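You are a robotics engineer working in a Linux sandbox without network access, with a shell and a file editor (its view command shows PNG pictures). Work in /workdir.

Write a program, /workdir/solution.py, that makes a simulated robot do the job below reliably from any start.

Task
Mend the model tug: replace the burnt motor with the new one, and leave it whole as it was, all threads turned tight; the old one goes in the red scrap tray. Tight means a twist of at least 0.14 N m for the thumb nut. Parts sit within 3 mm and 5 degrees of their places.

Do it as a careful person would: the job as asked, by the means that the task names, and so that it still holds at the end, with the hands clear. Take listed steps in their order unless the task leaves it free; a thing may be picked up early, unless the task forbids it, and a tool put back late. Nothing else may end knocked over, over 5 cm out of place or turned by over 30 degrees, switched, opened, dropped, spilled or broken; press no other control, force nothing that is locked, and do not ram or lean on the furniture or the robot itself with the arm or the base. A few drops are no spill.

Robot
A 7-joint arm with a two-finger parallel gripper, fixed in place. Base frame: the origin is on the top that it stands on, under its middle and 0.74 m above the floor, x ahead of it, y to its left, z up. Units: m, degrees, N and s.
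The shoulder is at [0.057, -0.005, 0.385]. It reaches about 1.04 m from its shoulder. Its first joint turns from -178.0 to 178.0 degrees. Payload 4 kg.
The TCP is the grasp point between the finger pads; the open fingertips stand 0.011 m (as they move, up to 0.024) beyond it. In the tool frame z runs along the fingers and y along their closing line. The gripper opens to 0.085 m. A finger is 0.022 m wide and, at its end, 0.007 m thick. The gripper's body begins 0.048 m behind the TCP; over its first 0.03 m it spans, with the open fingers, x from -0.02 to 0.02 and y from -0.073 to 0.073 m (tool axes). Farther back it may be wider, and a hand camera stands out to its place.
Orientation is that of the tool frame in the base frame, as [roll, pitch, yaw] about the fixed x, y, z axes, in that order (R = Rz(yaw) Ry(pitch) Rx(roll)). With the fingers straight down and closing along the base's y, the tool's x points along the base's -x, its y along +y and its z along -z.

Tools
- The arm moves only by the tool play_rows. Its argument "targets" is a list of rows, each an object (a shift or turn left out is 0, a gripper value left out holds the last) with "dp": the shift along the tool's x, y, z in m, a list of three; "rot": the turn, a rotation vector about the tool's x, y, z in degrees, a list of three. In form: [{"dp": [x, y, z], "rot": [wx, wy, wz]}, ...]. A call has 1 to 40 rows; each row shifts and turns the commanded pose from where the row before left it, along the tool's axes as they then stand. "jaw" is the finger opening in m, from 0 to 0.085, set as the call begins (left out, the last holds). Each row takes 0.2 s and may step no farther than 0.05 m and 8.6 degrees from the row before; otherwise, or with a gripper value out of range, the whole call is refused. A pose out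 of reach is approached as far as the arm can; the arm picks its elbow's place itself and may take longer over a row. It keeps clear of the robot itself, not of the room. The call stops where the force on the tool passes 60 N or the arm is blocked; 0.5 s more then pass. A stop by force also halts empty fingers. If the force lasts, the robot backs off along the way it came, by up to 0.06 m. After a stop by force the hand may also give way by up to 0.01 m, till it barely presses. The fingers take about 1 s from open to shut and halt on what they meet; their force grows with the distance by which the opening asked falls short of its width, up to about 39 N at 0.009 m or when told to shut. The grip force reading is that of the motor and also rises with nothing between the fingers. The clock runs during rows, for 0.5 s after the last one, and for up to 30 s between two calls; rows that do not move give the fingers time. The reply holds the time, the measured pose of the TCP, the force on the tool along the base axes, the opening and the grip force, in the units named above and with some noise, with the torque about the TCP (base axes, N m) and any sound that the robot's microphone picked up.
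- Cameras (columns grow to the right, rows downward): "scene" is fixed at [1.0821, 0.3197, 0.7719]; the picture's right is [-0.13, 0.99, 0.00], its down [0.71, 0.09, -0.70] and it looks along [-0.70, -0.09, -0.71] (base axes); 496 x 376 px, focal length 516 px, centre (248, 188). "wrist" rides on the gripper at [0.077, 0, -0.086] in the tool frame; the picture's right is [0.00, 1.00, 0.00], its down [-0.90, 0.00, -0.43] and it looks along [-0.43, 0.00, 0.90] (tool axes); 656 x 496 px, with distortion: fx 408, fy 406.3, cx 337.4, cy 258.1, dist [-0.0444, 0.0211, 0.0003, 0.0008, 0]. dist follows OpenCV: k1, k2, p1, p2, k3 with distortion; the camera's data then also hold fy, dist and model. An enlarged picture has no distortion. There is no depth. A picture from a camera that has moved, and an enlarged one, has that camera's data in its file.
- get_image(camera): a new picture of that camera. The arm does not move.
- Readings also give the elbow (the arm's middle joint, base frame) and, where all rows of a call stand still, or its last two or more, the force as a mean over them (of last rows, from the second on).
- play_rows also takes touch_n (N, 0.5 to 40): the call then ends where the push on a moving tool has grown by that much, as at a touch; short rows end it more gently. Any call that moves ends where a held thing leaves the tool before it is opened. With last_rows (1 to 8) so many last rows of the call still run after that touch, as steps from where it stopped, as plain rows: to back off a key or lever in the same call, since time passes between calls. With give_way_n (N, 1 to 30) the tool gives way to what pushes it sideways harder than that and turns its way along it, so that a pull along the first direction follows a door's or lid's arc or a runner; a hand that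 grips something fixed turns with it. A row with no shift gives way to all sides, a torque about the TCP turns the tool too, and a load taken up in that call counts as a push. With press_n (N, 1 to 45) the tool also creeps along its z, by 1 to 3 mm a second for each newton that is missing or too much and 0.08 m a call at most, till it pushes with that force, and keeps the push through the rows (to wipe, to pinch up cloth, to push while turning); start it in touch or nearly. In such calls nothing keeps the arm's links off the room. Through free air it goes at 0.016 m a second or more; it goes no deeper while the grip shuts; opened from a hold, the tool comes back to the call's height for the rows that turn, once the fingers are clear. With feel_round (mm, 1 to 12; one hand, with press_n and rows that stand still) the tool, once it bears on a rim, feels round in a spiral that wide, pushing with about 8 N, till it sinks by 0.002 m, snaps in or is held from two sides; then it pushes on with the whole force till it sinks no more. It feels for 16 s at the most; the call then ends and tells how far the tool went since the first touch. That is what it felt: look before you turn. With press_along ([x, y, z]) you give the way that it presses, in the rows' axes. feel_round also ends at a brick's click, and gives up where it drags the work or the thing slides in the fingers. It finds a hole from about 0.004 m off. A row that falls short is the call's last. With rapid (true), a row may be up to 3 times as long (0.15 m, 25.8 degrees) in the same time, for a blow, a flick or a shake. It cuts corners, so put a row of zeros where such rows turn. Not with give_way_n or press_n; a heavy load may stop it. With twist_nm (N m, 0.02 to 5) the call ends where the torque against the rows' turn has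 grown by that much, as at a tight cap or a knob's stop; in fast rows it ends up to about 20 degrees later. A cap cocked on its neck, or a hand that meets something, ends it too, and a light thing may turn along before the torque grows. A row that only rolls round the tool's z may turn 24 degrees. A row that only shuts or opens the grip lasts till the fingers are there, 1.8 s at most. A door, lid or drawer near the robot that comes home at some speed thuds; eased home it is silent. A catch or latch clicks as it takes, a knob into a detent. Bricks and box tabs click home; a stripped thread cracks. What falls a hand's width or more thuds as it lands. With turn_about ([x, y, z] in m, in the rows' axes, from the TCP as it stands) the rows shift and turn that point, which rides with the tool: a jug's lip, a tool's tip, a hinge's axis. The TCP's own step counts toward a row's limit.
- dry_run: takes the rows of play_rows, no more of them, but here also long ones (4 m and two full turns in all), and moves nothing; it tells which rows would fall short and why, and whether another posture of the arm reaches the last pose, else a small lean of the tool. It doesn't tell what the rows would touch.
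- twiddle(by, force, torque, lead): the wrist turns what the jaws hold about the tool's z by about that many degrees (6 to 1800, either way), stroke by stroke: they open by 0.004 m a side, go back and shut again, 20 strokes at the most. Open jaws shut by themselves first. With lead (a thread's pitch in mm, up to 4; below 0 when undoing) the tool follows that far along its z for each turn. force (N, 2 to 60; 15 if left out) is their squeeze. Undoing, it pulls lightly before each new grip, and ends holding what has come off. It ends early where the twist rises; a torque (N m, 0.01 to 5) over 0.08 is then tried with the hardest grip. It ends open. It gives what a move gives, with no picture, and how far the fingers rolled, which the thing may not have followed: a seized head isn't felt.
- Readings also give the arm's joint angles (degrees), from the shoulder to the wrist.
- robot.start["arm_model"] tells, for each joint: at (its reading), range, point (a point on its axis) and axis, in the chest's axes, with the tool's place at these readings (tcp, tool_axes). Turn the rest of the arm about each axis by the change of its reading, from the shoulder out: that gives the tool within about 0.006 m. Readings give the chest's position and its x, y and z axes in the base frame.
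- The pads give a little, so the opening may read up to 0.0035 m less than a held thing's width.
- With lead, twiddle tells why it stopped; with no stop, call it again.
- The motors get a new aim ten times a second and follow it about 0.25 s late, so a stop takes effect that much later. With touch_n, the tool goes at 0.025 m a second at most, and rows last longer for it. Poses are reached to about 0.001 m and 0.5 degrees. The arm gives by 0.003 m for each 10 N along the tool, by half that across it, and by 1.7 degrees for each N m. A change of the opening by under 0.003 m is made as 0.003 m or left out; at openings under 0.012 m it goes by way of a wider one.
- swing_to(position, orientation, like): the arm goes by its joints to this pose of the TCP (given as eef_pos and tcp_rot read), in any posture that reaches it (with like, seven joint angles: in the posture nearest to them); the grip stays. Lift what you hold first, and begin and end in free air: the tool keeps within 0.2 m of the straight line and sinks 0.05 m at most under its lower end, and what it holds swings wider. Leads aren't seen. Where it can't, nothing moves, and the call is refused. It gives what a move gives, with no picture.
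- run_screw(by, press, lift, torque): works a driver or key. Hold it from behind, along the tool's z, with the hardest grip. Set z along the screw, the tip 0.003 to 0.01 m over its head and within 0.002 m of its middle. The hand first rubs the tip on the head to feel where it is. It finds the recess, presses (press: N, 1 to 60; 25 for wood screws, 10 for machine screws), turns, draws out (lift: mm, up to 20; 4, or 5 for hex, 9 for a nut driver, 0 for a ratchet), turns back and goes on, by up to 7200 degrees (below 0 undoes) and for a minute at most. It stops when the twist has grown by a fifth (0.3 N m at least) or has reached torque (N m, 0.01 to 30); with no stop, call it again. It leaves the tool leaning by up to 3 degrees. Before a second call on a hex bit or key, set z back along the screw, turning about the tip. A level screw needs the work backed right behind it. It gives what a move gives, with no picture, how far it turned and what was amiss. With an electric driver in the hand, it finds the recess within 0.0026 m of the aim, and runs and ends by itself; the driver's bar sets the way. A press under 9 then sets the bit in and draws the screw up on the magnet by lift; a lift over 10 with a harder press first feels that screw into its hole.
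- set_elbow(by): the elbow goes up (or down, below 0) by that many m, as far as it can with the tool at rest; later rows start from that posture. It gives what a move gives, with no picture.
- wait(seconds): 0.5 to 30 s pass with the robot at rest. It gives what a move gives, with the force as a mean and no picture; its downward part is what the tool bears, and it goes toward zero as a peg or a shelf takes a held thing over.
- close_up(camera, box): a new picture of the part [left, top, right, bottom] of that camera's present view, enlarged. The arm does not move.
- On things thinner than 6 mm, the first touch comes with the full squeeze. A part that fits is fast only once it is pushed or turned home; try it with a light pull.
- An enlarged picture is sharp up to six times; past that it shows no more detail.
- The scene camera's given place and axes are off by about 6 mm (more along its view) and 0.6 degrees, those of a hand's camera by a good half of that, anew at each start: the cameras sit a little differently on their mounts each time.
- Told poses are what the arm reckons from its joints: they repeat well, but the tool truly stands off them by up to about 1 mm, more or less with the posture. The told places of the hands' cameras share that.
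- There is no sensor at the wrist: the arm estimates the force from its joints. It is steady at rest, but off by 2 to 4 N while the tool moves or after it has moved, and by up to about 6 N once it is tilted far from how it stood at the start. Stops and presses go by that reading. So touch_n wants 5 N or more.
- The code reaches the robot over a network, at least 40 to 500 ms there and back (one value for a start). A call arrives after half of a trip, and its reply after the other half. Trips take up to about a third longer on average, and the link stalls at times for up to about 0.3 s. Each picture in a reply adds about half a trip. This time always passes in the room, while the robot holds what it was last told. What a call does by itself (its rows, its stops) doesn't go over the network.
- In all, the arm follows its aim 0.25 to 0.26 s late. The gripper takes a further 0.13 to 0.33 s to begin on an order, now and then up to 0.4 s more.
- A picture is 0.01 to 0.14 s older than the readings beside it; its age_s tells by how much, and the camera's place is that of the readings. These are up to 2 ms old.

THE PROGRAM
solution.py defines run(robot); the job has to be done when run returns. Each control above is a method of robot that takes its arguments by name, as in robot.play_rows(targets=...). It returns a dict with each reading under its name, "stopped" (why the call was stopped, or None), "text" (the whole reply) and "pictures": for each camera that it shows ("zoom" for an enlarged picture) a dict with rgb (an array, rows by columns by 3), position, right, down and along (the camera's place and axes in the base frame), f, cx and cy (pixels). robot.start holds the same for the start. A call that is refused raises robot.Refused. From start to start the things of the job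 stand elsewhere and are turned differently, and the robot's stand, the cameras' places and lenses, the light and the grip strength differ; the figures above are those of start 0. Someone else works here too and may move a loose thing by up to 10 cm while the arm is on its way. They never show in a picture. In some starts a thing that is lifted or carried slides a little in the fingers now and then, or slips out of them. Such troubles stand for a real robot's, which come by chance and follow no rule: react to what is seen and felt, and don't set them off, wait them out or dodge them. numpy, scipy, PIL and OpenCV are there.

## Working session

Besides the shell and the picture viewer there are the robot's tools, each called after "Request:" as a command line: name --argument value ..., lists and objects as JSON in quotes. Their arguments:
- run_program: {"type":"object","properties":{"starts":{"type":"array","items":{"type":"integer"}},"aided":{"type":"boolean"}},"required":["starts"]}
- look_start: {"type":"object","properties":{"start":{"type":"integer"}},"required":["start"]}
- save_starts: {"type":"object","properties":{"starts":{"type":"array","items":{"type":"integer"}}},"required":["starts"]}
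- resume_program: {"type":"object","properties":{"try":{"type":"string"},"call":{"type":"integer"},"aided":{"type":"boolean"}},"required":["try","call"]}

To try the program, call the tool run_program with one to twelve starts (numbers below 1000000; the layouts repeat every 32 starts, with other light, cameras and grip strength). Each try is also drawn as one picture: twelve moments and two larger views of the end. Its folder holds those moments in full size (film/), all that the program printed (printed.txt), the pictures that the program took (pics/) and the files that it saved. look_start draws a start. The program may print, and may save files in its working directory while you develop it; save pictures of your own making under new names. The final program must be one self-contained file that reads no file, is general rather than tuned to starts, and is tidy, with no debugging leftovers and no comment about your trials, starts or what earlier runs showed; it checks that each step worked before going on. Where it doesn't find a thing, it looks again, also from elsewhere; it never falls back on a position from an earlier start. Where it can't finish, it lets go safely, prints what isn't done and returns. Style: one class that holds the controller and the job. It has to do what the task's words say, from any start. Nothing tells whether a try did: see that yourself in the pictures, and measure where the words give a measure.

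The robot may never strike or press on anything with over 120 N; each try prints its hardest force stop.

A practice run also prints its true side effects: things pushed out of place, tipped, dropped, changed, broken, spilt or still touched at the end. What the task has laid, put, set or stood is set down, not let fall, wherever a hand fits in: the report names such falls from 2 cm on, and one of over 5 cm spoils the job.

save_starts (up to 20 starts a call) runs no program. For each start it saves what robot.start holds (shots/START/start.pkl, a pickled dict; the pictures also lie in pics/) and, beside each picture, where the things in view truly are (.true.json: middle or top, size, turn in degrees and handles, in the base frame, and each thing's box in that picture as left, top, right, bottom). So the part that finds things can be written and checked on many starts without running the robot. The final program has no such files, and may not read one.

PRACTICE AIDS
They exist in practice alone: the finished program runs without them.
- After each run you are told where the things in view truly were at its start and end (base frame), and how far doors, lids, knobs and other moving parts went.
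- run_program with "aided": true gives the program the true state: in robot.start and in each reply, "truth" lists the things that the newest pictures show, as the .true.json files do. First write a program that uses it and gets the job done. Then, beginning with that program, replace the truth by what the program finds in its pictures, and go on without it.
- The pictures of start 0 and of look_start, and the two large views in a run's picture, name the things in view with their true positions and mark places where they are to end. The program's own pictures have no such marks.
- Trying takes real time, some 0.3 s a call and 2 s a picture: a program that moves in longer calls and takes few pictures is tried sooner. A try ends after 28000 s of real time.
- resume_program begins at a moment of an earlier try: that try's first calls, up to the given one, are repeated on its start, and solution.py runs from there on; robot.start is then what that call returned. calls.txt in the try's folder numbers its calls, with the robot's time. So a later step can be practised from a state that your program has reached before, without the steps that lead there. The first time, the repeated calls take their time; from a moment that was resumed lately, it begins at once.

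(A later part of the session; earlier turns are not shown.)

```bash
cd /workdir && sed -n 420,860p solution.py
```

```text
    red, green, blue = np.moveaxis(np.log(colours + 6) - view.mat.astype(np.float32), -1, 0)
    return np.array([np.exp(-((red - green - r) ** 2 + (blue - green - b) ** 2) / (2 * wide ** 2))
                     * np.clip(0.5 + np.minimum(green - low, high - green) / 0.4, 0, 1)
                     for r, b, wide, low, high, _ in TINTS.values()])


def develop(picture, tool):
    """Turns a picture into a view: free of distortion, with the pose of its camera."""
    focal = np.array([picture["f"], picture.get("fy", picture["f"])])
    centre = np.array([picture["cx"], picture["cy"]]) - 0.5
    rgb = picture["rgb"].astype(np.float32)
    if "dist" in picture:
        matrix = np.array([[focal[0], 0, centre[0]], [0, focal[1], centre[1]], [0, 0, 1]])
        maps = cv2.initUndistortRectifyMap(matrix, np.array(picture["dist"], float), None, matrix,
                                           rgb.shape[1::-1], cv2.CV_32FC1)
        rgb = cv2.remap(rgb, *maps, cv2.INTER_CUBIC, borderMode=cv2.BORDER_REPLICATE)
    told = np.eye(4)
    told[:3, :3] = Rotation.from_matrix(
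        np.array([picture["right"], picture["down"], picture["along"]]).T).as_matrix()
    told[:3, 3] = picture["position"]
    return SimpleNamespace(rgb=cv2.GaussianBlur(np.clip(rgb, 0, 255), (0, 0), 0.7), focal=focal,
                           centre=centre, told=told, at=told, tool=tool, screens=[], mat=mat_colour(rgb), maps=None)


def project(view, points):
    local = carry(inverse(view.at), points)
    return local[..., :2] / np.maximum(local[..., 2:], 1e-3) * view.focal + view.centre


def in_frame(view, pixels, border):
    size = np.array(view.rgb.shape[1::-1])
    return ((pixels >= border) & (pixels < size - border)).all(-1)


def unblocked(view, points, shapes, border=4):
    """Tells which points are in the picture with none of some placed, swollen shapes in front of them."""
    free = in_frame(view, project(view, points), border)
    for placed in shapes + view.screens:
        if free.any():
            free[free] = ~hidden(points[free], view.at[:3, 3], *placed)
    return free


def facing_edges(view, form, at):
    """Indices of the rim points of a shape that lie on an outline or a crease."""
    rays = unit(carry(inverse(at), view.at[:3, 3]) - form.rim)
    left, right = (rays * form.left).sum(1), (rays * form.right).sum(1)
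    creased = form.sharp & (np.minimum(left, right) > 0.15)
    return np.flatnonzero(((left * right < 0) | creased) & (abs((rays * form.along).sum(1)) < 0.95))


def seen_edges(view, form, at, others):
    index = facing_edges(view, form, at)
    return index[unblocked(view, carry(at, form.rim[index]), [(form, at, -0.05 * MM)] + others)]


def expected_edges(view, form, at, index):
    """Pixels of some rim points, the normals there and the change of colour along these."""
    points = carry(at, form.rim[index])
    pixels = project(view, points)
    normals = unit(project(view, points + MM * form.along[index] @ at[:3, :3].T) - pixels)[:, ::-1] * [1, -1]
    rays = carry(inverse(at), view.at[:3, 3]) - form.rim[index]
    left, right = form.left[index], form.right[index]
    sees_left, sees_right = ((rays * face).sum(1, keepdims=True) > 0 for face in (left, right))
    both = sees_left & sees_right
    inward = np.where(both, left - right, -left - right) @ at[:3, :3].T
    key = form.left_key[index] * sees_left + form.right_key[index] * sees_right * np.where(both, -1, 1)
    side = ((project(view, points + MM * inward) - pixels) * normals).sum(1, keepdims=True)
    return pixels, normals, unit(key) * np.sign(side)


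def match_edges(view, pixels, normals, keys, reach):
    """Looks across each expected edge for the real one: its offset in pixels and its strength."""
    steps = np.arange(-reach - 2, reach + 3)
    lines = pixels[:, None] + steps[:, None] * normals[:, None]
    sideways = normals[:, None, ::-1] * [1, -1]
    colours = sum(cv2.remap(view.rgb, (lines + k * sideways).astype(np.float32), None,
                            cv2.INTER_LINEAR, borderMode=cv2.BORDER_REPLICATE) for k in (-1.5, 0, 1.5)) / 3
    change = (colours[:, 2:] - colours[:, :-2]) / 2
    slope = np.linalg.norm(change, axis=2)
    before, here, after = slope[:, :-2], slope[:, 1:-1], slope[:, 2:]
    agrees = np.clip(1 + 4 * (unit(change[:, 1:-1]) * keys[:, None]).sum(2), 0.05, 1)
    strength = here ** 2 / (here ** 2 + 16) * agrees * (here >= np.maximum(before, after))
    worth = strength * here / (here + 6) * np.exp(-0.5 * (steps[2:-2] / reach) ** 2)
    chosen = np.arange(len(pixels)), worth.argmax(1)
    before, here, after = before[chosen], here[chosen], after[chosen]
    fine = 0.5 * (before - after) / np.minimum(before - 2 * here + after, -1e-6)
    return steps[2:-2][chosen[1]] + np.clip(fine, -0.5, 0.5), strength[chosen]


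def edge_equations(view, form, at, index, reach):
    """Misfit of a shape's edges (px), its weights, the points and the misfit's gradients there."""
    points = carry(at, form.rim[index])
    pixels, normals, keys = expected_edges(view, form, at, index)
    offset, strength = match_edges(view, pixels, normals, keys, reach)
    local = carry(inverse(view.at), points)
    across = normals * view.focal / local[:, 2:]
    gradient = np.c_[across, -(across * local[:, :2]).sum(1) / local[:, 2]] @ view.at[:3, :3].T
    weight = form.weight[index] * strength / (1 + (offset / (0.5 * reach)) ** 2) ** 2
    return offset, weight, points, gradient


def levers(points, gradient, frame):
    """How the misfits change with small shifts and turns along a frame's axes."""
    return np.c_[gradient @ frame[:3, :3], np.cross(points - frame[:3, 3], gradient) @ frame[:3, :3]]


def fit(views, form, at, others, slack, reaches, axes=np.eye(4)):
    """Moves a shape till its edges lie on those in the views.

    slack tells how far it may be off along and about the axes (mm, degrees);
    reaches are the distances in pixels within which edges are sought, round by round.
    """
    firmness = 1 / (np.r_[np.multiply(slack[:3], MM), np.radians(slack[3:])] + 1e-7) ** 2
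    moved = np.zeros(6)
    for reach in reaches:
        shown = [(view, seen_edges(view, form, at, others)) for view in views]
        for _ in range(3):
            frame = axes.copy()
            frame[:3, 3] = at[:3, 3]
            matrix, pull = np.diag(firmness), -firmness * moved
            for view, index in shown:
                if len(index):
                    offset, weight, points, gradient = edge_equations(view, form, at, index, reach)
                    lever = levers(points, gradient, frame)
                    matrix += (lever.T * weight) @ lever
                    pull += (lever.T * weight) @ offset
            step = np.linalg.solve(matrix, pull)
            moved += step
            at = frame @ nudge(step) @ inverse(frame) @ at
    return at


def seen_skin(view, form, at, others):
    rays = unit(carry(inverse(at), view.at[:3, 3]) - form.skin)
    index = np.flatnonzero((rays * form.outward).sum(1) > 0.25)
    return index[unblocked(view, carry(at, form.skin[index]), [(form, at, -0.05 * MM)] + others)]


def likeness(view, form, at, others):
    """How well a shape at a pose explains a view (0 to 1), and what share of it is in sight."""
    edges = seen_edges(view, form, at, others)
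    skin = seen_skin(view, form, at, others)
    if len(edges) < 12 or len(skin) < 3:
        return 0.0, 0.0
    offset, strength = match_edges(view, *expected_edges(view, form, at, edges), 3)
    grain = max(1.0, 0.3 * MM * view.focal[0] / distance(view.at, at))
    outline = np.average(strength * np.exp(-0.5 * (offset / grain) ** 2), weights=form.weight[edges])
    u, v = np.round(project(view, carry(at, form.skin[skin]))).astype(int).T
    tints = form.tints[skin]
    marks = tint_likeness(view, view.rgb[v, u])[tints, np.arange(len(skin))]
    kinds, counts = np.unique(tints, return_counts=True)
    colour = np.exp(np.average([np.log(marks[tints == kind].mean() + 0.02) for kind in kinds],
                               weights=np.minimum(counts, 8)))
    share = form.weight[edges].sum() / form.weight[facing_edges(view, form, at)].sum()
    return outline ** 0.65 * colour ** 0.35, share


def search_maps(view):
    """Blurred maps of the tints and of edges in eight directions."""
    if view.maps is None:
        dx, dy = (cv2.Sobel(view.rgb, cv2.CV_32F, *order) / 8 for order in ((1, 0), (0, 1)))
        xx, xy, yy = (dx * dx).sum(2), (dx * dy).sum(2), (dy * dy).sum(2)
        angle, strength = np.arctan2(2 * xy, xx - yy), (xx + yy) / (xx + yy + 40)
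        edges = [cv2.dilate(strength * np.clip(np.cos(angle - k * np.pi / 4), 0, 1) ** 2, np.ones((3, 3)))
                 for k in range(8)]
        view.maps = np.array([cv2.GaussianBlur(layer.astype(np.float32), (0, 0), 1.2)
                              for layer in [*tint_likeness(view, view.rgb), *edges]])
    return view.maps


def sweep(view, form, at, others, radius, stride=2.5):
    """Slides a shape over the level, by up to radius, to where it suits a view best: (worth, pose)."""
    edges = seen_edges(view, form, at, others)
    skin = seen_skin(view, form, at, others)
    if len(edges) < 12 or len(skin) < 3:
        return 0.0, at
    edges, skin = edges[::1 + len(edges) // 150], skin[::1 + len(skin) // 200]
    pixels, normals, _ = expected_edges(view, form, at, edges)
    directions = np.round(np.arctan2(normals[:, 1], normals[:, 0]) / (np.pi / 8)).astype(int) % 8
    pixels = np.r_[pixels, project(view, carry(at, form.skin[skin]))]
    layers = np.r_[len(TINTS) + directions, form.tints[skin]]
    weights = np.r_[form.weight[edges] / form.weight[edges].sum(), np.full(len(skin), 0.6 / len(skin))]
    line = np.arange(-radius, radius, stride * distance(view.at, at) / view.focal[0])
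    shifts = np.array([(x, y, 0) for x in line for y in line if x * x + y * y <= radius ** 2])
    slides = project(view, at[:3, 3] + shifts) - project(view, at[:3, 3])
    maps = search_maps(view)
    u, v = (np.clip(np.round(pixels[:, k] + slides[:, k, None]).astype(int), 0, maps.shape[2 - k] - 1)
            for k in (0, 1))
    worth = maps[layers, v, u] @ weights
    return worth.max(), shifted(at, shifts[worth.argmax()])


def on_level(view, pixel, height):
    ray = view.at[:3, :3] @ np.r_[(np.array(pixel) - view.centre) / view.focal, 1]
    return view.at[:3, 3] + ray * (height - view.at[2, 3]) / min(ray[2], -0.05)


def patches(view, tint, size, count, allowed=1.0):
    """The pixels at the hearts of the clearest patches of a tint, about size pixels across."""
    layer = search_maps(view)[list(TINTS).index(tint)]
    strength = (cv2.GaussianBlur(layer * allowed, (0, 0), max(1, size / 5))
                - 0.6 * cv2.GaussianBlur(layer * allowed, (0, 0), min(size, 40)))
    found = []
    while len(found) < count and strength.max() > 0.04:
        found.append(cv2.minMaxLoc(strength)[3])
        cv2.circle(strength, found[-1], int(size) + 1, 0, -1)
    return found


def cover(view, shapes):
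    """Mask of the pixels that some placed shapes take up."""
    mask = np.zeros(view.rgb.shape[:2], np.uint8)
    for form, at, _ in shapes:
        for corners in form.corners:
            pixels = np.clip(project(view, carry(at, corners)), -1e4, 1e4).astype(np.int32)
            cv2.fillConvexPoly(mask, cv2.convexHull(pixels), 1)
    return cv2.dilate(mask, np.ones((5, 5), np.uint8)) > 0


def find_tug(view, *hints):
    """The whole tug in a view from afar, where some poses hint at it or anywhere: (likeness, pose)."""
    form = whole_tug(8, box(-200, 200, -110, 110, 0, 10, "mat", seen=False))
    size = 0.03 * view.focal[0] / view.at[2, 3]
    guesses = []
    for pixel in patches(view, "wood", size, 4) + patches(view, "brass", size / 2, 2):
        x, y, _ = on_level(view, pixel, DECK_TOP)
        guesses += [sweep(view, form, pose(x, y, yaw=yaw), [], 0.12, 5) for yaw in range(0, 360, 12)]
    found = []
    for _, at in [sweep(view, form, hint, [], 0.04) for hint in hints] + ranked(guesses)[:6]:
        at = best(sweep(view, form, turned(at, yaw), [], 0.015) for yaw in range(-8, 9, 2))[1]
        at = fit([view], form, at, [], (8, 8, 8, 0.5, 0.5, 3), (6, 5, 4, 3, 2))
        found.append((likeness(view, form, at, [])[0], pose(*at[:2, 3], yaw=bearing(at[:3, 0]))))
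    return best(found)


def calibrate(views, at):
    """Finds how the hand camera sits on its mount, from views of the whole tug from several sides.

    Returns the camera's correction, the tug's pose and the misfit that is left (px).
    """
    def unpack(x):
        return nudge(x[:6] * [MM, MM, MM, 0.002, 0.002, 0.002]), at @ pose(x[6] * MM, x[7] * MM, yaw=x[8])

    def misfit(x):
        mount, placed = unpack(x)
        parts = [x[:6] * 0.5]
        for view, points, pixels, normals in sightings:
            view.at = view.told @ mount
            parts.append(((project(view, carry(placed, points)) - pixels) * normals).sum(1))
        return np.concatenate(parts)

    form, guess = whole_tug(4), np.zeros(9)
    for heights, radius in (((-7, -2.5, 2.5, 7), 0.014), ((-2, 0, 2), 0.005)):
        sightings = []
        for view in views:
            starts = [sweep(view, form, raised(unpack(guess)[1], z * MM), [], radius)[1] for z in heights]
            fits = [fit([view], form, start, [], (5, 5, 5, 0.5, 0.5, 2), (8, 6, 4, 3, 2, 2)) for start in starts]
            seen = max(fits, key=lambda seen: likeness(view, form, seen, [])[0])
            index = seen_edges(view, form, seen, [])
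            sightings.append((view, form.rim[index], *expected_edges(view, form, seen, index)[:2]))
        guess = least_squares(misfit, guess).x
    return *unpack(guess), np.sqrt(np.mean(misfit(guess) ** 2))


# ---------------------------------------------------------------- finding things

SURE = 0.45
IN_PLACE = (1, 1, 0, 0, 0, 2)
ON_LEVEL = (5, 5, 0, 0, 0, 8)
ASKEW = (5, 5, 4, 8, 8, 8)
BETWEEN_PADS = (5, 1, 5, 1, 8, 1)
WIDE = (3, 2, 1.5, 1, 0.7, 0.4)
LEVELS = (MAT_TOP, 0.0, TRAY_FLOOR, DECK_TOP, 0.075, 0.095, 0.103, 0.109)


def blockers(world, name):
    return [(PARTS[other].form, at, 0.5 * MM) for other, at in world.items() if other != name]


@cache
def ways_to_lie(name):
    thing, ways = PARTS[name], []
    for rest, yaw in product(thing.rests, range(0, 360, 15)):
        way = pose(yaw=yaw) @ rest
        if all(abs(way @ twin - other).max() > 0.05 for other in ways for twin in thing.twins):
            ways.append(way)
    return ways


def height_range(name, at):
    heights = carry(at, PARTS[name].form.outer)[:, 2]
    return heights.min(), heights.max()


def tipped(name, at):
    """Angle by which a thing is off standing the right way up."""
    return min(lean(at @ twin) for twin in PARTS[name].twins)


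def mismatch(name, at, place):
    """Distance and angle between a thing and a place, whichever twin of it suits best."""
    if PARTS[name].twins is ROUND:
        return distance(at, place), lean(inverse(place) @ at)
    return distance(at, place), min(turn_between(at @ twin, place) for twin in PARTS[name].twins)


def laid_flat(name, at):
    """The nearest pose in which a thing lies on one of its faces, and the angle to it."""
    thing = PARTS[name]
    ups = [at[:3, :3] @ twin[:3, :3] @ rest[2, :3] for rest in thing.rests for twin in thing.twins]
    up = max(ups, key=lambda axis: axis[2])
    return spun(at, leant(up, UP)), lean(leant(up, UP))


def roof_levels(world):
    """The height of the deckhouse's upper face, if it is known."""
    walls = PARTS["deckhouse"].form.corners[0]
    return tuple(carry(at, walls)[:, 2].max() for name, at in world.items() if name == "deckhouse")


def borne(world, name, point, level, radius):
    """Tells whether there is something to stand on at this level, within a radius of a point."""
    shapes = [(form, at) for form, at, _ in blockers(world, name)]
    if level <= MAT_TOP:
        return all(clearance(np.array([[*point[:2], level + 4 * MM]]), *placed)[0] > 0 for placed in shapes)
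    below = np.c_[np.r_[[point[:2]], circle(radius, *point[:2], 8)], np.full(9, level - MM)]
    return any(clearance(below, *placed).min() < 0.3 * MM for placed in shapes)


def buried(name, at, shapes):
    """Tells whether a thing at a pose would reach into any of some placed shapes."""
    points = carry(at, PARTS[name].form.outer)
    return any(clearance(points, form, place).min() < -3 * MM for form, place, *_ in shapes)


def refit(views, name, at, world, slack, sizes=(2, 1.2, 0.7, 0.4), axes=np.eye(4)):
    """Fits a thing from a guess at its pose, seeking edges within sizes (mm): (likeness, pose)."""
    form, others = PARTS[name].form, blockers(world, name)
    scale = MM * views[0].focal[0] / distance(views[0].at, at)
    fitted = fit(views, form, at, others, slack, [max(2, round(size * scale)) for size in sizes], axes)
    if PARTS[name].twins is ROUND:
        spin = inverse(fitted) @ at
        fitted = fitted @ pose(yaw=np.degrees(np.arctan2(spin[1, 0] - spin[0, 1], spin[0, 0] + spin[1, 1])))
    marks = np.array([likeness(view, form, fitted, others) for view in views])
    return marks[:, 0] @ marks[:, 1] / max(marks[:, 1].sum(), 0.2), fitted


def in_sight(view, name, world):
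    """What share of a thing a view should show."""
    return likeness(view, PARTS[name].form, world[name], blockers(world, name))[1]


def settle(views, name, at, world):
    """Fits a thing askew, and flat on each level that may bear it; the best: (likeness, pose)."""
    form = PARTS[name].form
    score, free = refit(views, name, at, world, ASKEW, WIDE)
    propped = any(gap(form, free, other, other_at, 4 * MM) < 4 * MM for other, other_at, _ in blockers(world, name))
    found = [(score - (0.07 if propped else 0.2), free)]
    flat, angle = laid_flat(name, free)
    ray = flat[:3, 3] - views[0].at[:3, 3]
    for level in LEVELS + roof_levels(world):
        drop = resting(form, flat, level)[2, 3] - flat[2, 3]
        if angle < 15 and abs(drop) < 8 * MM and borne(world, name, flat[:3, 3], level, 0.3 * max(form.high)):
            score, placed = refit(views, name, shifted(flat, ray * drop / ray[2]), world, ON_LEVEL)
            found.append((score - 0.03 * (level == 0), placed))
    return best(found)


def credit(views, name, score, at, world):
    """Marks a fit down if the thing would be mostly out of sight, upset or inside another: (likeness, pose)."""
    others = blockers(world, name)
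    share = np.mean([likeness(view, PARTS[name].form, at, others)[1] for view in views])
    return score * min(1.0, share / 0.5) * (not buried(name, at, others)) - 0.04 * (tipped(name, at) > 45), at


def shake(views, name, score, at, world):
    """Fits a thing that may lean on something from tilted guesses, as long as these do better: (likeness, pose)."""
    for _ in range(4 if score > 0.2 and PARTS[name].pinches else 0):
        ray = unit(at[:3, 3] - views[0].at[:3, 3])
        starts = [shifted(spun(at, leant(UP, unit(np.r_[side, 1]))), ray * depth)
                  for side, depth in product(circle(0.35, corners=6), (-0.01, 0.01))]
        fits = [refit(views, name, start, world, (8, 8, 8, 15, 15, 15), (6, 4) + WIDE) for start in starts]
        other = best(credit(views, name, *found, world) for found in fits)
        if other[0] < score + 0.08:
            break
        score, at = other[0] - 0.07, other[1]
    return score, at


def fallen(views, name, last, world):
    """Fits a thing that has come down on whatever lies under a pose: (likeness, pose)."""
    form, others = PARTS[name].form, blockers(world, name)
    while height_range(name, last)[0] > MAT_TOP and not buried(name, last, others):
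        last = raised(last, -2 * MM)
    at = best(sweep(views[0], form, turned(last, yaw), others, 0.04) for yaw in range(-24, 25, 6))[1]
    return credit(views, name, *shake(views, name, *settle(views, name, at, world), world), world)


def with_riders(views, name, at, group, world):
    """Fits a thing under what stood on it, of which some has to show as well: (likeness, pose)."""
    def company():
        return world | {other: at @ place for other, place in group.items()}

    score, at = refit(views, name, at, company(), ON_LEVEL, WIDE)
    shown = max(refit(views, other, at @ group[other], company(), IN_PLACE)[0] for other in group if other != name)
    return min(score, shown), at


def boss_right(views, name, at, world):
    """A nut's pose, turned over if the views show its boss on the other side.

    Against the nut's face the boss shows only faintly, so a pose in which it points at the camera is favoured.
    """
    def worth(way):
        facing = np.mean([unit(way[:3, 3] - view.at[:3, 3]) @ way[:3, 2] for view in views])
        return refit(views, name, way, world, ASKEW, WIDE)[0] + 0.045 * facing

    over = at @ pose(z=4.3 * MM, roll=180)
    return settle(views, name, over, world)[1] if worth(over) > worth(at) + 0.01 else at


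def right_way_round(views, name, at, world):
    """Of the poses that give a thing the same outline, the one that suits its details and what sits on it."""
    def worth(way):
        seats = {other: way @ seat for other, (parent, seat) in SEATS.items() if parent == name and other not in world}
        seen = {other: seat for other, seat in seats.items()
                if refit(views, other, seat, world | {name: way}, IN_PLACE)[0] > SURE}
        return len(seen) + refit(views, name, way, world | seen, IN_PLACE)[0] + 0.005 * np.allclose(way, at)

    if name in STUDS:
        return boss_right(views, name, at, world)
    return max((at @ turn for turn in PARTS[name].turns), key=worth)


def track(view, name, at, world):
    """Fits a thing that should be about where it was: (likeness, pose)."""
    thing, others = PARTS[name], blockers(world, name)
    slid = best(sweep(view, thing.form, turned(at, yaw), others, 0.015)
                for yaw in ((0,) if thing.twins is ROUND else range(-12, 13, 3)))[1]
    found = [refit([view], name, start, world, ON_LEVEL, WIDE) for start in (at, slid)]
```

```bash
cd /workdir && sed -n 860,1280p solution.py
```

```text
    found = [refit([view], name, start, world, ON_LEVEL, WIDE) for start in (at, slid)]
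    at = best(found)[1]
    if thing.pinches:
        score, other = settle([view], name, at, world)
        return best(found + [(score - 0.02, other)])
    # One edge of a rail is easily taken for the other.
    return best(found + [refit([view], name, shifted(at, (x, y, 0)), world, ON_LEVEL)
                         for x, y in circle(3 * MM, corners=6)])


def track_held(view, name, at, world):
    """Fits a thing between the pads, where it may have slid: (likeness, pose)."""
    stayed = refit([view], name, at, world, (0, 0.3, 0, 0, 0, 0.3), axes=view.tool)
    starts = [shifted(at, view.tool[:3, :3] @ (x * MM, 0, z * MM))
              for x, z in ((0, 0), (2.5, 2), (5, 5), (-2.5, -2), (-5, -4), (0, 8))]
    score, slid = best(refit([view], name, start, world, BETWEEN_PADS, WIDE, view.tool) for start in starts)
    return best([stayed, (score - 0.03, slid)])


def seek(views, name, world, area):
    """Looks for a thing lying any way on any level, mostly on a placed shape: all (likeness, pose)."""
    view, thing, others = views[0], PARTS[name], blockers(world, name)
    span = np.sort(thing.form.high - thing.form.low)
    size = span[1] * view.focal[0] / view.at[2, 3]
    clear = ~cover(view, view.screens)
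    likely, taken = cover(view, [(*area, 0)]), cover(view, others)
    pixels = [pixel for cue in thing.cues for allowed in (likely & ~taken, likely & taken, ~likely)
              for pixel in patches(view, cue, size, 3, (clear & allowed).astype(np.float32))]
    guesses = []
    for pixel, level in product(pixels, (MAT_TOP, DECK_TOP, 0.1, *roof_levels(world)) if thing.pinches else [MAT_TOP]):
        if borne(world, name, on_level(view, pixel, level + span[0] / 2), level, span[1] / 2):
            for way in ways_to_lie(name):
                lying = resting(thing.form, way, level)
                start = shifted(lying, on_level(view, pixel, level + span[0] / 2) * (1, 1, 0))
                worth, at = sweep(view, thing.form, start, others, 0.5 * span[2] + 0.006, max(2.0, size / 20))
                guesses.append((worth - 0.02 * (tipped(name, at) > 45), at))
    found, tried = [], []
    for worth, at in ranked(guesses):
        near = [other for other in tried if distance(at, other) < 0.03]
        alike = [other for other in near if distance(at, other) < 0.008 and turn_between(at, other) < 20]
        if len(tried) < 14 and len(near) < 4 and not alike and worth > 0.4 and not buried(name, at, others):
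            tried.append(at)
            at = refit([view], name, at, world, ON_LEVEL, (4, 3, 2))[1]
            score, at = settle(views, name, at, world) if thing.pinches else track(view, name, at, world)
            found.append(credit(views, name, score, at, world))
    return found


# ---------------------------------------------------------------- planning

SHOULDER = np.array([0.06, 0.0, 0.385])
UPPER_ARM, FOREARM, WRIST_BEHIND_TCP, ARM_RADIUS = 0.421, 0.314, 0.3095, 0.046
HAND_CAMERA = np.array([0.077, 0.0, -0.086])
MAST = np.array([-0.03, 0.167, 0.0])
ROBOT_STAND = shape([prism(circle(115, corners=16), 0, 63), box(-115, 124, -130, 225, 62, 105),
                     prism(circle(70, 60, 0, 8), 105, 450), prism(circle(45, *MAST[:2] / MM, 8), 105, 700)], 12)
# The way from behind the robot's mast to its front, with the hand drawn in over the shoulder: the tool's distance
# from the shoulder, its height over it and the joint angles.
ROUND_THE_MAST = [(0.2, -0.005, [165, -13, 0, 123, 0, 70, 90]), (0.06, 0.155, [165, -34, 0, 102, 0, 111, 90]),
                  (0.06, 0.155, [60, -34, 0, 102, 0, 111, 90]), (0.2, -0.005, [60, -13, 0, 123, 0, 70, 90])]
# The repair board that the tug stands on, the table, and the room that the arm leaves to the leaflet and to the
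# wall with its shelf.
BOARD = shape([box(-380, 380, -210, 150, 0, 10)], 50)
TABLE = shape([box(-900, 900, -900, 900, -50, 0)], 100)
LEAFLET = shape([prism([(160, 0), (420, 0), (420, 275), (352, 275)], -300, 360, at=ALONG_X)], 30)
SHELF = shape([prism([(315, 735), (330, 720), (540, 560), (900, 560), (900, 1200), (315, 1200)], -900, 900, at=ALONG_X),
               box(-900, 900, 540, 900, 0, 560)], 200)
CELL = 0.01
CELLS = np.array([[(x * CELL, y * CELL, MAT_TOP) for x in range(-36, 37)] for y in range(-24, 25)])
SEARCH_GRID = np.array([(x * CELL, y * CELL, 0.02) for x in range(-45, 46, 5) for y in range(-25, 16, 5)])
SLANTS = np.array([pose(pitch=tilt) for tilt in np.unique(np.outer((1, -1), (0, 8, 16, 24, 32, 39, 45, 51, 58, 64)))])


def twist(tools):
    """Heading of tools that point more or less down."""
    return np.degrees(np.arctan2(tools[..., 1, 0] + tools[..., 0, 1], tools[..., 0, 0] - tools[..., 1, 1]))


def wrist(tools):
    return tools[..., :3, 3] - WRIST_BEHIND_TCP * tools[..., :3, 2] - SHOULDER


def last_joint(tools):
    """About the angle at which the arm's last joint stands for these tool poses."""
    return wrap(twist(tools) - bearing(wrist(tools)))


def high_elbow(ends):
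    """Where the elbow is at its highest for some places of the wrist, both from the shoulder."""
    line, span = unit(ends), np.clip(np.linalg.norm(ends, axis=-1, keepdims=True), 0.2, 0.73)
    along = (span ** 2 + UPPER_ARM ** 2 - FOREARM ** 2) / (2 * span)
    return along * line + np.sqrt(UPPER_ARM ** 2 - along ** 2) * unit(UP - line * line[..., 2:])


def strain(tools, steepest, board):
    """Cost of tool poses, in degrees of tilt; infinite where the arm can't get there or lift the hand from there."""
    tilt = np.degrees(np.arccos(np.clip(-tools[..., 2, 2], -1, 1)))
    place, roll = wrist(tools), abs(last_joint(tools))
    far, near = (np.linalg.norm(np.maximum(place, (-1, -1, low)), axis=-1) for low in (-1, 0))
    bent_back = (np.cross(unit(place - high_elbow(place)), unit(np.cross(UP, place))) * tools[..., :3, 2]).sum(-1)
    elbows = SHOULDER + high_elbow(place + UP * np.maximum(0.22 - tools[..., 2, 3:], 0))
    room = clearance(elbows.reshape(-1, 3), SHELF, board).reshape(tilt.shape) - ARM_RADIUS
    cost = (tilt + 2 * np.maximum(tilt - 46, 0) + 0.1 * roll + np.maximum(roll - 150, 0) + 80 * np.maximum(bent_back, 0)
            + 500 * (np.maximum(0.28 - near, 0) + np.maximum(far - 0.69, 0) + np.maximum(0.12 - room, 0)))
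    return np.where((tilt <= steepest) & (near > 0.25) & (far < 0.72) & (room > 0.04), cost, np.inf)


def posture(model, angles):
    """The tool's pose at some joint angles, with a point on each joint's axis and its direction (chest's axes)."""
    at, points, axes = np.eye(4), [], []
    for point, axis, angle in zip(np.array(model["point"]), unit(np.array(model["axis"])), angles - model["at"]):
        points.append(carry(at, point))
        axes.append(at[:3, :3] @ axis)
        turn = nudge(np.r_[0, 0, 0, axis * np.radians(angle)])
        at = at @ shifted(turn, point - carry(turn, point))
    tool = pose(*model["tcp"])
    tool[:3, :3] = np.transpose(model["tool_axes"])
    return at @ tool, np.array(points), np.array(axes)


def forecast(model, reading, path):
    """Where elbow and wrist will be at each pose of a path; the arm goes with the least turning of its joints."""
    angles, chest = np.array(reading["joint angles"]), np.array(reading["chest position"])
    (low, high), joints = np.transpose(model["range"]), []
    for target in path:
        for _ in range(5):
            tool, points, axes = posture(model, angles)
            miss = np.r_[(target - tool)[:3, 3] - chest, cv2.Rodrigues(target[:3, :3] @ tool[:3, :3].T)[0][:, 0]]
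            lever = np.c_[np.cross(axes, tool[:3, 3] - points), axes]
            for _ in range(3):
                step = np.degrees(lever @ np.linalg.solve(lever.T @ lever + 1e-4 * np.eye(6), miss))
                step /= max(1.0, abs(step).max() / 17)
                lever[(angles + step < low) | (angles + step > high)] = 0
            angles = np.clip(angles + step, low, high)
        joints.append(chest + points[[3, 5]])
    return np.swapaxes(joints, 0, 1)


def lowest_tip(tools, width):
    """Height of the lowest corner of the fingertips."""
    return (tools[..., 2, 3] + tip_reach(width) * tools[..., 2, 2] - 0.011 * abs(tools[..., 2, 0])
            - (width / 2 + 0.0073) * abs(tools[..., 2, 1]))


def between(start, target, joint, count):
    """Poses on the way round the arm's foot to a target; the last joint, now at joint, stays in its range."""
    joint = joint + wrap(last_joint(start) - joint)
    turn = last_joint(target) - joint + wrap(bearing(wrist(target)) - bearing(wrist(start)))
    a, b = shifted(start, -SHOULDER), shifted(target, -SHOULDER)
    swing = wrap(bearing(b[:3, 3]) - bearing(a[:3, 3]))
    way = []
    for share in np.arange(1, count + 1) / count:
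        mixed = (1 - share) * pose(yaw=swing * share) @ a + share * pose(yaw=swing * (share - 1)) @ b
        at = leant(-UP, unit(mixed[:3, 2])) @ pose(roll=180, yaw=twist(start) + turn * share)
        way.append(shifted(at, SHOULDER + mixed[:3, 3]))
    return way


def alike(tools, other):
    return (abs(tools - other) < (0.3, 0.3, 0.3, 0.01)).all((-2, -1))


def in_steps(start, path, step, turn):
    """Poses from a start through some others, at most so many metres and degrees apart."""
    poses = [start]
    for target in path:
        change = inverse(start) @ target
        whole = np.r_[change[:3, 3], Rotation.from_matrix(change[:3, :3]).as_rotvec()]
        count = int(max(distance(start, target) / step, turn_between(start, target) / turn)) + 1
        poses += [start @ nudge(whole * k / count) for k in range(1, count)] + [target]
        start = target
    return poses


def rows_through(poses):
    return [{"dp": change[:3, 3].tolist(), "rot": Rotation.from_matrix(change[:3, :3]).as_rotvec(degrees=True).tolist()}
            for change in inverse(poses[:-1]) @ poses[1:]]


def grips_for(name, at):
    """All ways to pinch a thing where it lies, each with the tool's pose in the thing's frame."""
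    thing, floor, grips = PARTS[name], height_range(name, at)[0], []
    signs = (1,) if thing.twins is ROUND else (1, -1)
    for (axis, width, centre, bites, cost), twin, sign in product(thing.pinches, thing.twins, signs):
        across = sign * (np.cross(UP, at[:3, 0]) if axis is None else (at @ twin)[:3, axis])
        if np.linalg.norm(across[:2]) < 0.66:
            continue
        across, middle = unit(across), carry(at @ twin, np.multiply(centre, MM))
        down = unit(across * across[2] - UP)
        upright = np.eye(4)
        upright[:3] = np.c_[np.cross(across, down), across, down, middle]
        for slanted, bite, aside in product(upright @ SLANTS, bites, (0, 5, -5)):
            tool = shifted(slanted, slanted[:3, :3] @ (aside * MM, 0, bite * MM - tip_reach(width * MM)))
            spared = max(0.0, floor + 1.3 * MM - lowest_tip(tool, width * MM))
            left, off_centre = bite + spared * tool[2, 2] / MM, abs(aside + spared * tool[2, 0] / MM)
            if left > -1 and off_centre < 10:
                grips.append(SimpleNamespace(at=inverse(at) @ raised(tool, spared), twin=twin, width=width * MM,
                                             cost=cost + 3 * (bites[0] - left) + off_centre))
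    return grips


def placing_costs(name, poses, grips, tools, rolls, seated, board):
    """For each pose and grip: the cost of setting a thing down so, and how far the fingers keep it off the ground."""
    floors = np.array([[height_range(name, at)[0]] for at in poses])
    drops = np.maximum(floors + 1.2 * MM - lowest_tip(tools, np.array([grip.width for grip in grips])), 0)
    costs = 4000 * drops + strain(tools, 30 if seated else 66, board) + 0.1 * abs(last_joint(tools) - rolls)
    return np.where(drops < (0.002 if seated else 0.006), costs, np.inf), drops


def presses_for(name, at, board):
    """Tool poses at which the lowest edge of the shut fingertips bears on top of a thing, the easiest first."""
    form = PARTS[name].form
    tops = carry(at, form.skin)[form.outward @ at[2, :3] > 0.7]
    tops = tops[tops[:, 2] > tops[:, 2].max(initial=0) - 4 * MM]
    tools, costs = [], []
    for top, tilt, yaw in product(tops[::1 + len(tops) // 40], (0, 15, 30, 45), range(0, 360, 30)):
        tools.append(pose(*top, 0, tilt, yaw) @ pose(roll=180) @ pose(-0.011 * (tilt > 0), 0, -tip_reach(0)))
        costs.append(strain(tools[-1], 66, board) + 4000 * np.linalg.norm((top - at[:3, 3])[:2]))
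    return [tools[index] for index in np.argsort(costs) if np.isfinite(costs[index])]


def mat_in_view(view, points):
    """Tells which points are seen to be bare mat."""
    pixels = project(view, points)
    inside = in_frame(view, pixels, 4)
    u, v = np.round(pixels[inside]).astype(int).T
    inside[inside] = tint_likeness(view, view.rgb[v, u])[0] > 0.5
    return inside


def footprint(name, at, origin, size):
    """Mask of the board's cells that a thing covers; origin is the cell of the board's origin."""
    mask = np.zeros(size, np.uint8)
    cells = carry(at, PARTS[name].form.outer)[:, :2] / CELL + origin
    return cv2.fillConvexPoly(mask, cv2.convexHull(np.round(cells).astype(np.int32)), 1)


def free_spots(name, at, ways, world, board, bare):
    """Places on the bare mat for a thing to lie in some ways, clear of all else: (cost, pose)."""
    def want_of_room(blocked, wanted):
        room = CELL * cv2.distanceTransform((blocked == 0).astype(np.uint8), cv2.DIST_L2, 5)
        return np.where(blocked, 1e6, 1000 * np.maximum(wanted - room, 0))

    crowding = want_of_room(~bare, 0.025) + sum(
        want_of_room(footprint(other, inverse(board) @ place, -CELLS[0, 0, :2] / CELL, bare.shape),
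                     0.05 if other == "hull" else 0.065) for other, place in world.items())
    points = carry(board, CELLS)
    trouble = (100 * np.linalg.norm(points[..., :2] - at[:2, 3], axis=-1)
               + 500 * np.maximum(abs(np.linalg.norm((points - SHOULDER)[..., :2], axis=-1) - 0.48) - 0.15, 0))
    if tipped(name, at) > 45:
        # It is best turned over on the side away from the leaflet, where the hand can lean.
        trouble += 200 * abs(CELLS[..., 1] + 0.11)
    spots = []
    for way in ways:
        costs = trouble + cv2.dilate(crowding, footprint(name, way, (9, 9), (19, 19)))
        for _ in range(4):
            cost, _, cell, _ = cv2.minMaxLoc(costs)
            cv2.circle(costs, cell, 8, 1e6, -1)
            if cost < 1e6:
                place = resting(PARTS[name].form, board @ shifted(way, CELLS[cell[1], cell[0]]), MAT_TOP)
                askance = abs(wrap(bearing(place[:3, 0]) - bearing(place[:3, 3] - SHOULDER)))
                spots.append((cost + 3 * tipped(name, way) + 0.12 * askance * (PARTS[name].twins is not ROUND), place))
    return spots


# ---------------------------------------------------------------- the robot and its job

STRIDE, RETREAT, ELBOW_SWING = 0.035, 0.07, 0.24
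PITCH = 1.0 * MM
THREAD = 6.0 * MM
STROKE = 315
NUT_WIDTH, NUT_OPENING = 21 * MM, 33 * MM
# Heights over its seat (mm) at which a part is lined up; the last is just clear of what it goes onto.
STATIONS = {"deckhouse": (60, 13), "wheelhouse": (22, 12), "funnel": (23, 13), "clamp": (32, 22),
            "new motor": (25, 15), "fore nut": (18, 8), "aft nut": (18, 8)}
# Half the length, half the width and the range of heights of the room on top of a thing.
DECKS = {"hull": (0.14, 0.05, 0.06, 0.2), "deckhouse": (0.064, 0.029, 0.025, 0.055)}
DECK_BERTHS = {"fore nut": pose(0.086, 0, 0.079), "aft nut": pose(-0.086, 0, 0.079)}


class TugMender:
    """Keeps track of where every thing is, moves the arm and does the job.

    InterruptedError tells of a mishap after which a step is tried again;
    any other error ends the job.
    """

    def __init__(self, robot):
        self.robot = robot
        self.world = {}
        self.missing = {}
        self.held, self.load, self.width = None, {}, 0.0
        self.mount, self.board = np.eye(4), None
        self.bare = np.zeros(CELLS.shape[:2], bool)
        self.fixtures, self.keep_out = [(ROBOT_STAND, np.eye(4))], []
        self.shunned, self.cramped, self.sides = [], False, [0, 130, -130]
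        self.note(robot.start)
        self.aim = self.tool

    # ------------------------------------------------------------ the job

    def run(self):
        steps = [("find the tug, the tray and the new motor", self.survey),
                 ("take the deckhouse off", lambda: self.move_deckhouse("aside")),
                 ("take the fore nut off", lambda: self.bring("fore nut", "aside")),
                 ("take the aft nut off", lambda: self.bring("aft nut", "aside")),
                 ("take the clamp off", lambda: self.bring("clamp", "aside")),
                 ("lay the burnt motor in the tray", lambda: self.bring("burnt motor", "tray")),
                 ("put the new motor in", lambda: self.bring("new motor", "seat")),
                 ("put the clamp back", lambda: self.bring("clamp", "seat")),
                 ("screw the fore nut on", lambda: self.screw_on("fore nut")),
                 ("screw the aft nut on", lambda: self.screw_on("aft nut")),
                 ("tighten the nuts", self.tighten_nuts),
                 ("put the deckhouse back", lambda: self.move_deckhouse("seat"))]
        for index, (_, step) in enumerate(steps):
            try:
                self.insist(step, 4)
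            except Exception as reason:
                print(f"Stopped: {reason}. Not done:", "; ".join(words for words, _ in steps[index:]))
                break
        else:
            print("The tug is mended.")
        self.stand_clear()

    def insist(self, step, times):
        """Tries a step till it passes without a mishap."""
        for _ in range(times):
            try:
                self.find_missing()
                return step()
            except InterruptedError as mishap:
                print(f"Trying again: {mishap}.")
        raise RuntimeError("the same step failed too often")

    def survey(self):
        """Finds the tug, sets the hand camera right by it and finds the tray and the new motor."""
        scene, tug = self.spot_tug()
        self.board, self.keep_out = tug, [(LEAFLET, tug), (SHELF, tug)]
        self.world = {"hull": tug}
        for name, (parent, seat) in SEATS.items():
            if name != "new motor":
                self.world[name] = self.world[parent] @ seat
        self.pass_mast()
        self.unwind()
        self.fly([at_height(self.aim, 0.32)])
        self.travel(tug @ pose(z=0.32, roll=180), 0.085)
        views = [self.look()]
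        score, closer = find_tug(views[0], tug)
        if score < 0.4:
            raise InterruptedError("the tug is not where it seemed to be")
        for yaw in (-80, 80, 0):
            self.travel(closer @ pose(z=0.215, roll=180, yaw=yaw))
            views.append(self.look())
        mount, exact, misfit = calibrate(views, closer)
        if misfit > 1.2:
            raise InterruptedError("the views of the tug don't agree")
        self.mount, self.board = mount, exact
        self.relocate("hull", exact)
        self.fixtures += [(BOARD, exact), (TABLE, exact)]
        self.keep_out = [(LEAFLET, exact), (SHELF, exact)]
        self.bare = np.any([mat_in_view(view, carry(exact, CELLS)) for view in views], 0)
        scene.at = exact @ inverse(tug) @ scene.at
        for name in ("tray", "new motor"):
            at = best(guess for view in (scene, views[0]) for guess in self.sightings([view], name, (BOARD, exact)))[1]
            self.missing[name] = (exact if at is None else at, {})

    def spot_tug(self):
        """A view from afar and the tug's pose in it; the arm swings aside to give other views."""
        for swing in (0, 50, -100, 150, -200):
            if swing:
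                self.travel(shifted(pose(yaw=swing) @ shifted(self.aim, -SHOULDER), SHOULDER))
            for camera in ("scene", "wrist"):
                view = self.look(camera)
                score, tug = find_tug(view)
                if score > 0.6:
                    return view, tug
        raise RuntimeError("the tug is nowhere to be seen")

    def move_deckhouse(self, where):
        self.bring("deckhouse", where)
        for name in ("wheelhouse", "funnel"):
            self.bring(name, "seat")

    def stand_clear(self):
        """Sets down what is held and lifts the open hand away."""
        try:
            if self.held:
                self.put(self.held, *self.plan(self.held, None)[1:])
        except Exception as mishap:
            print(f"Setting down on the spot: {mishap}.")
        try:
            if self.held:
                self.lower(at_height(self.aim, MAT_TOP), (8,))
                self.let_go(self.width + 0.012)
            self.fly([at_height(self.aim, max(0.26, self.aim[2, 3]))])
        except (InterruptedError, self.robot.Refused) as mishap:
            print(f"The hand may not be clear: {mishap}.")

    # ------------------------------------------------------------ bringing things to their places

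    def bring(self, name, where):
        """Gets a thing to its seat, into the tray, aside or apart from the rest, by way of other grips if need be."""
        failures, clearings = 0, 0
        for _ in range(14):
            try:
                if not self.held:
                    self.find_missing()
                    if self.is_at(name, where):
                        return
                    if self.on_stud(name):
                        self.unscrew(name)
                stuck = self.held and (self.missing or failures > 1)
                move = self.plan(name, None if stuck else where)
                if move:
                    if not self.held:
                        self.pick(name, move[0])
                    self.put(name, *move[1:])
                    if stuck:
                        self.lose(name)
                elif where == "apart":
                    return
```

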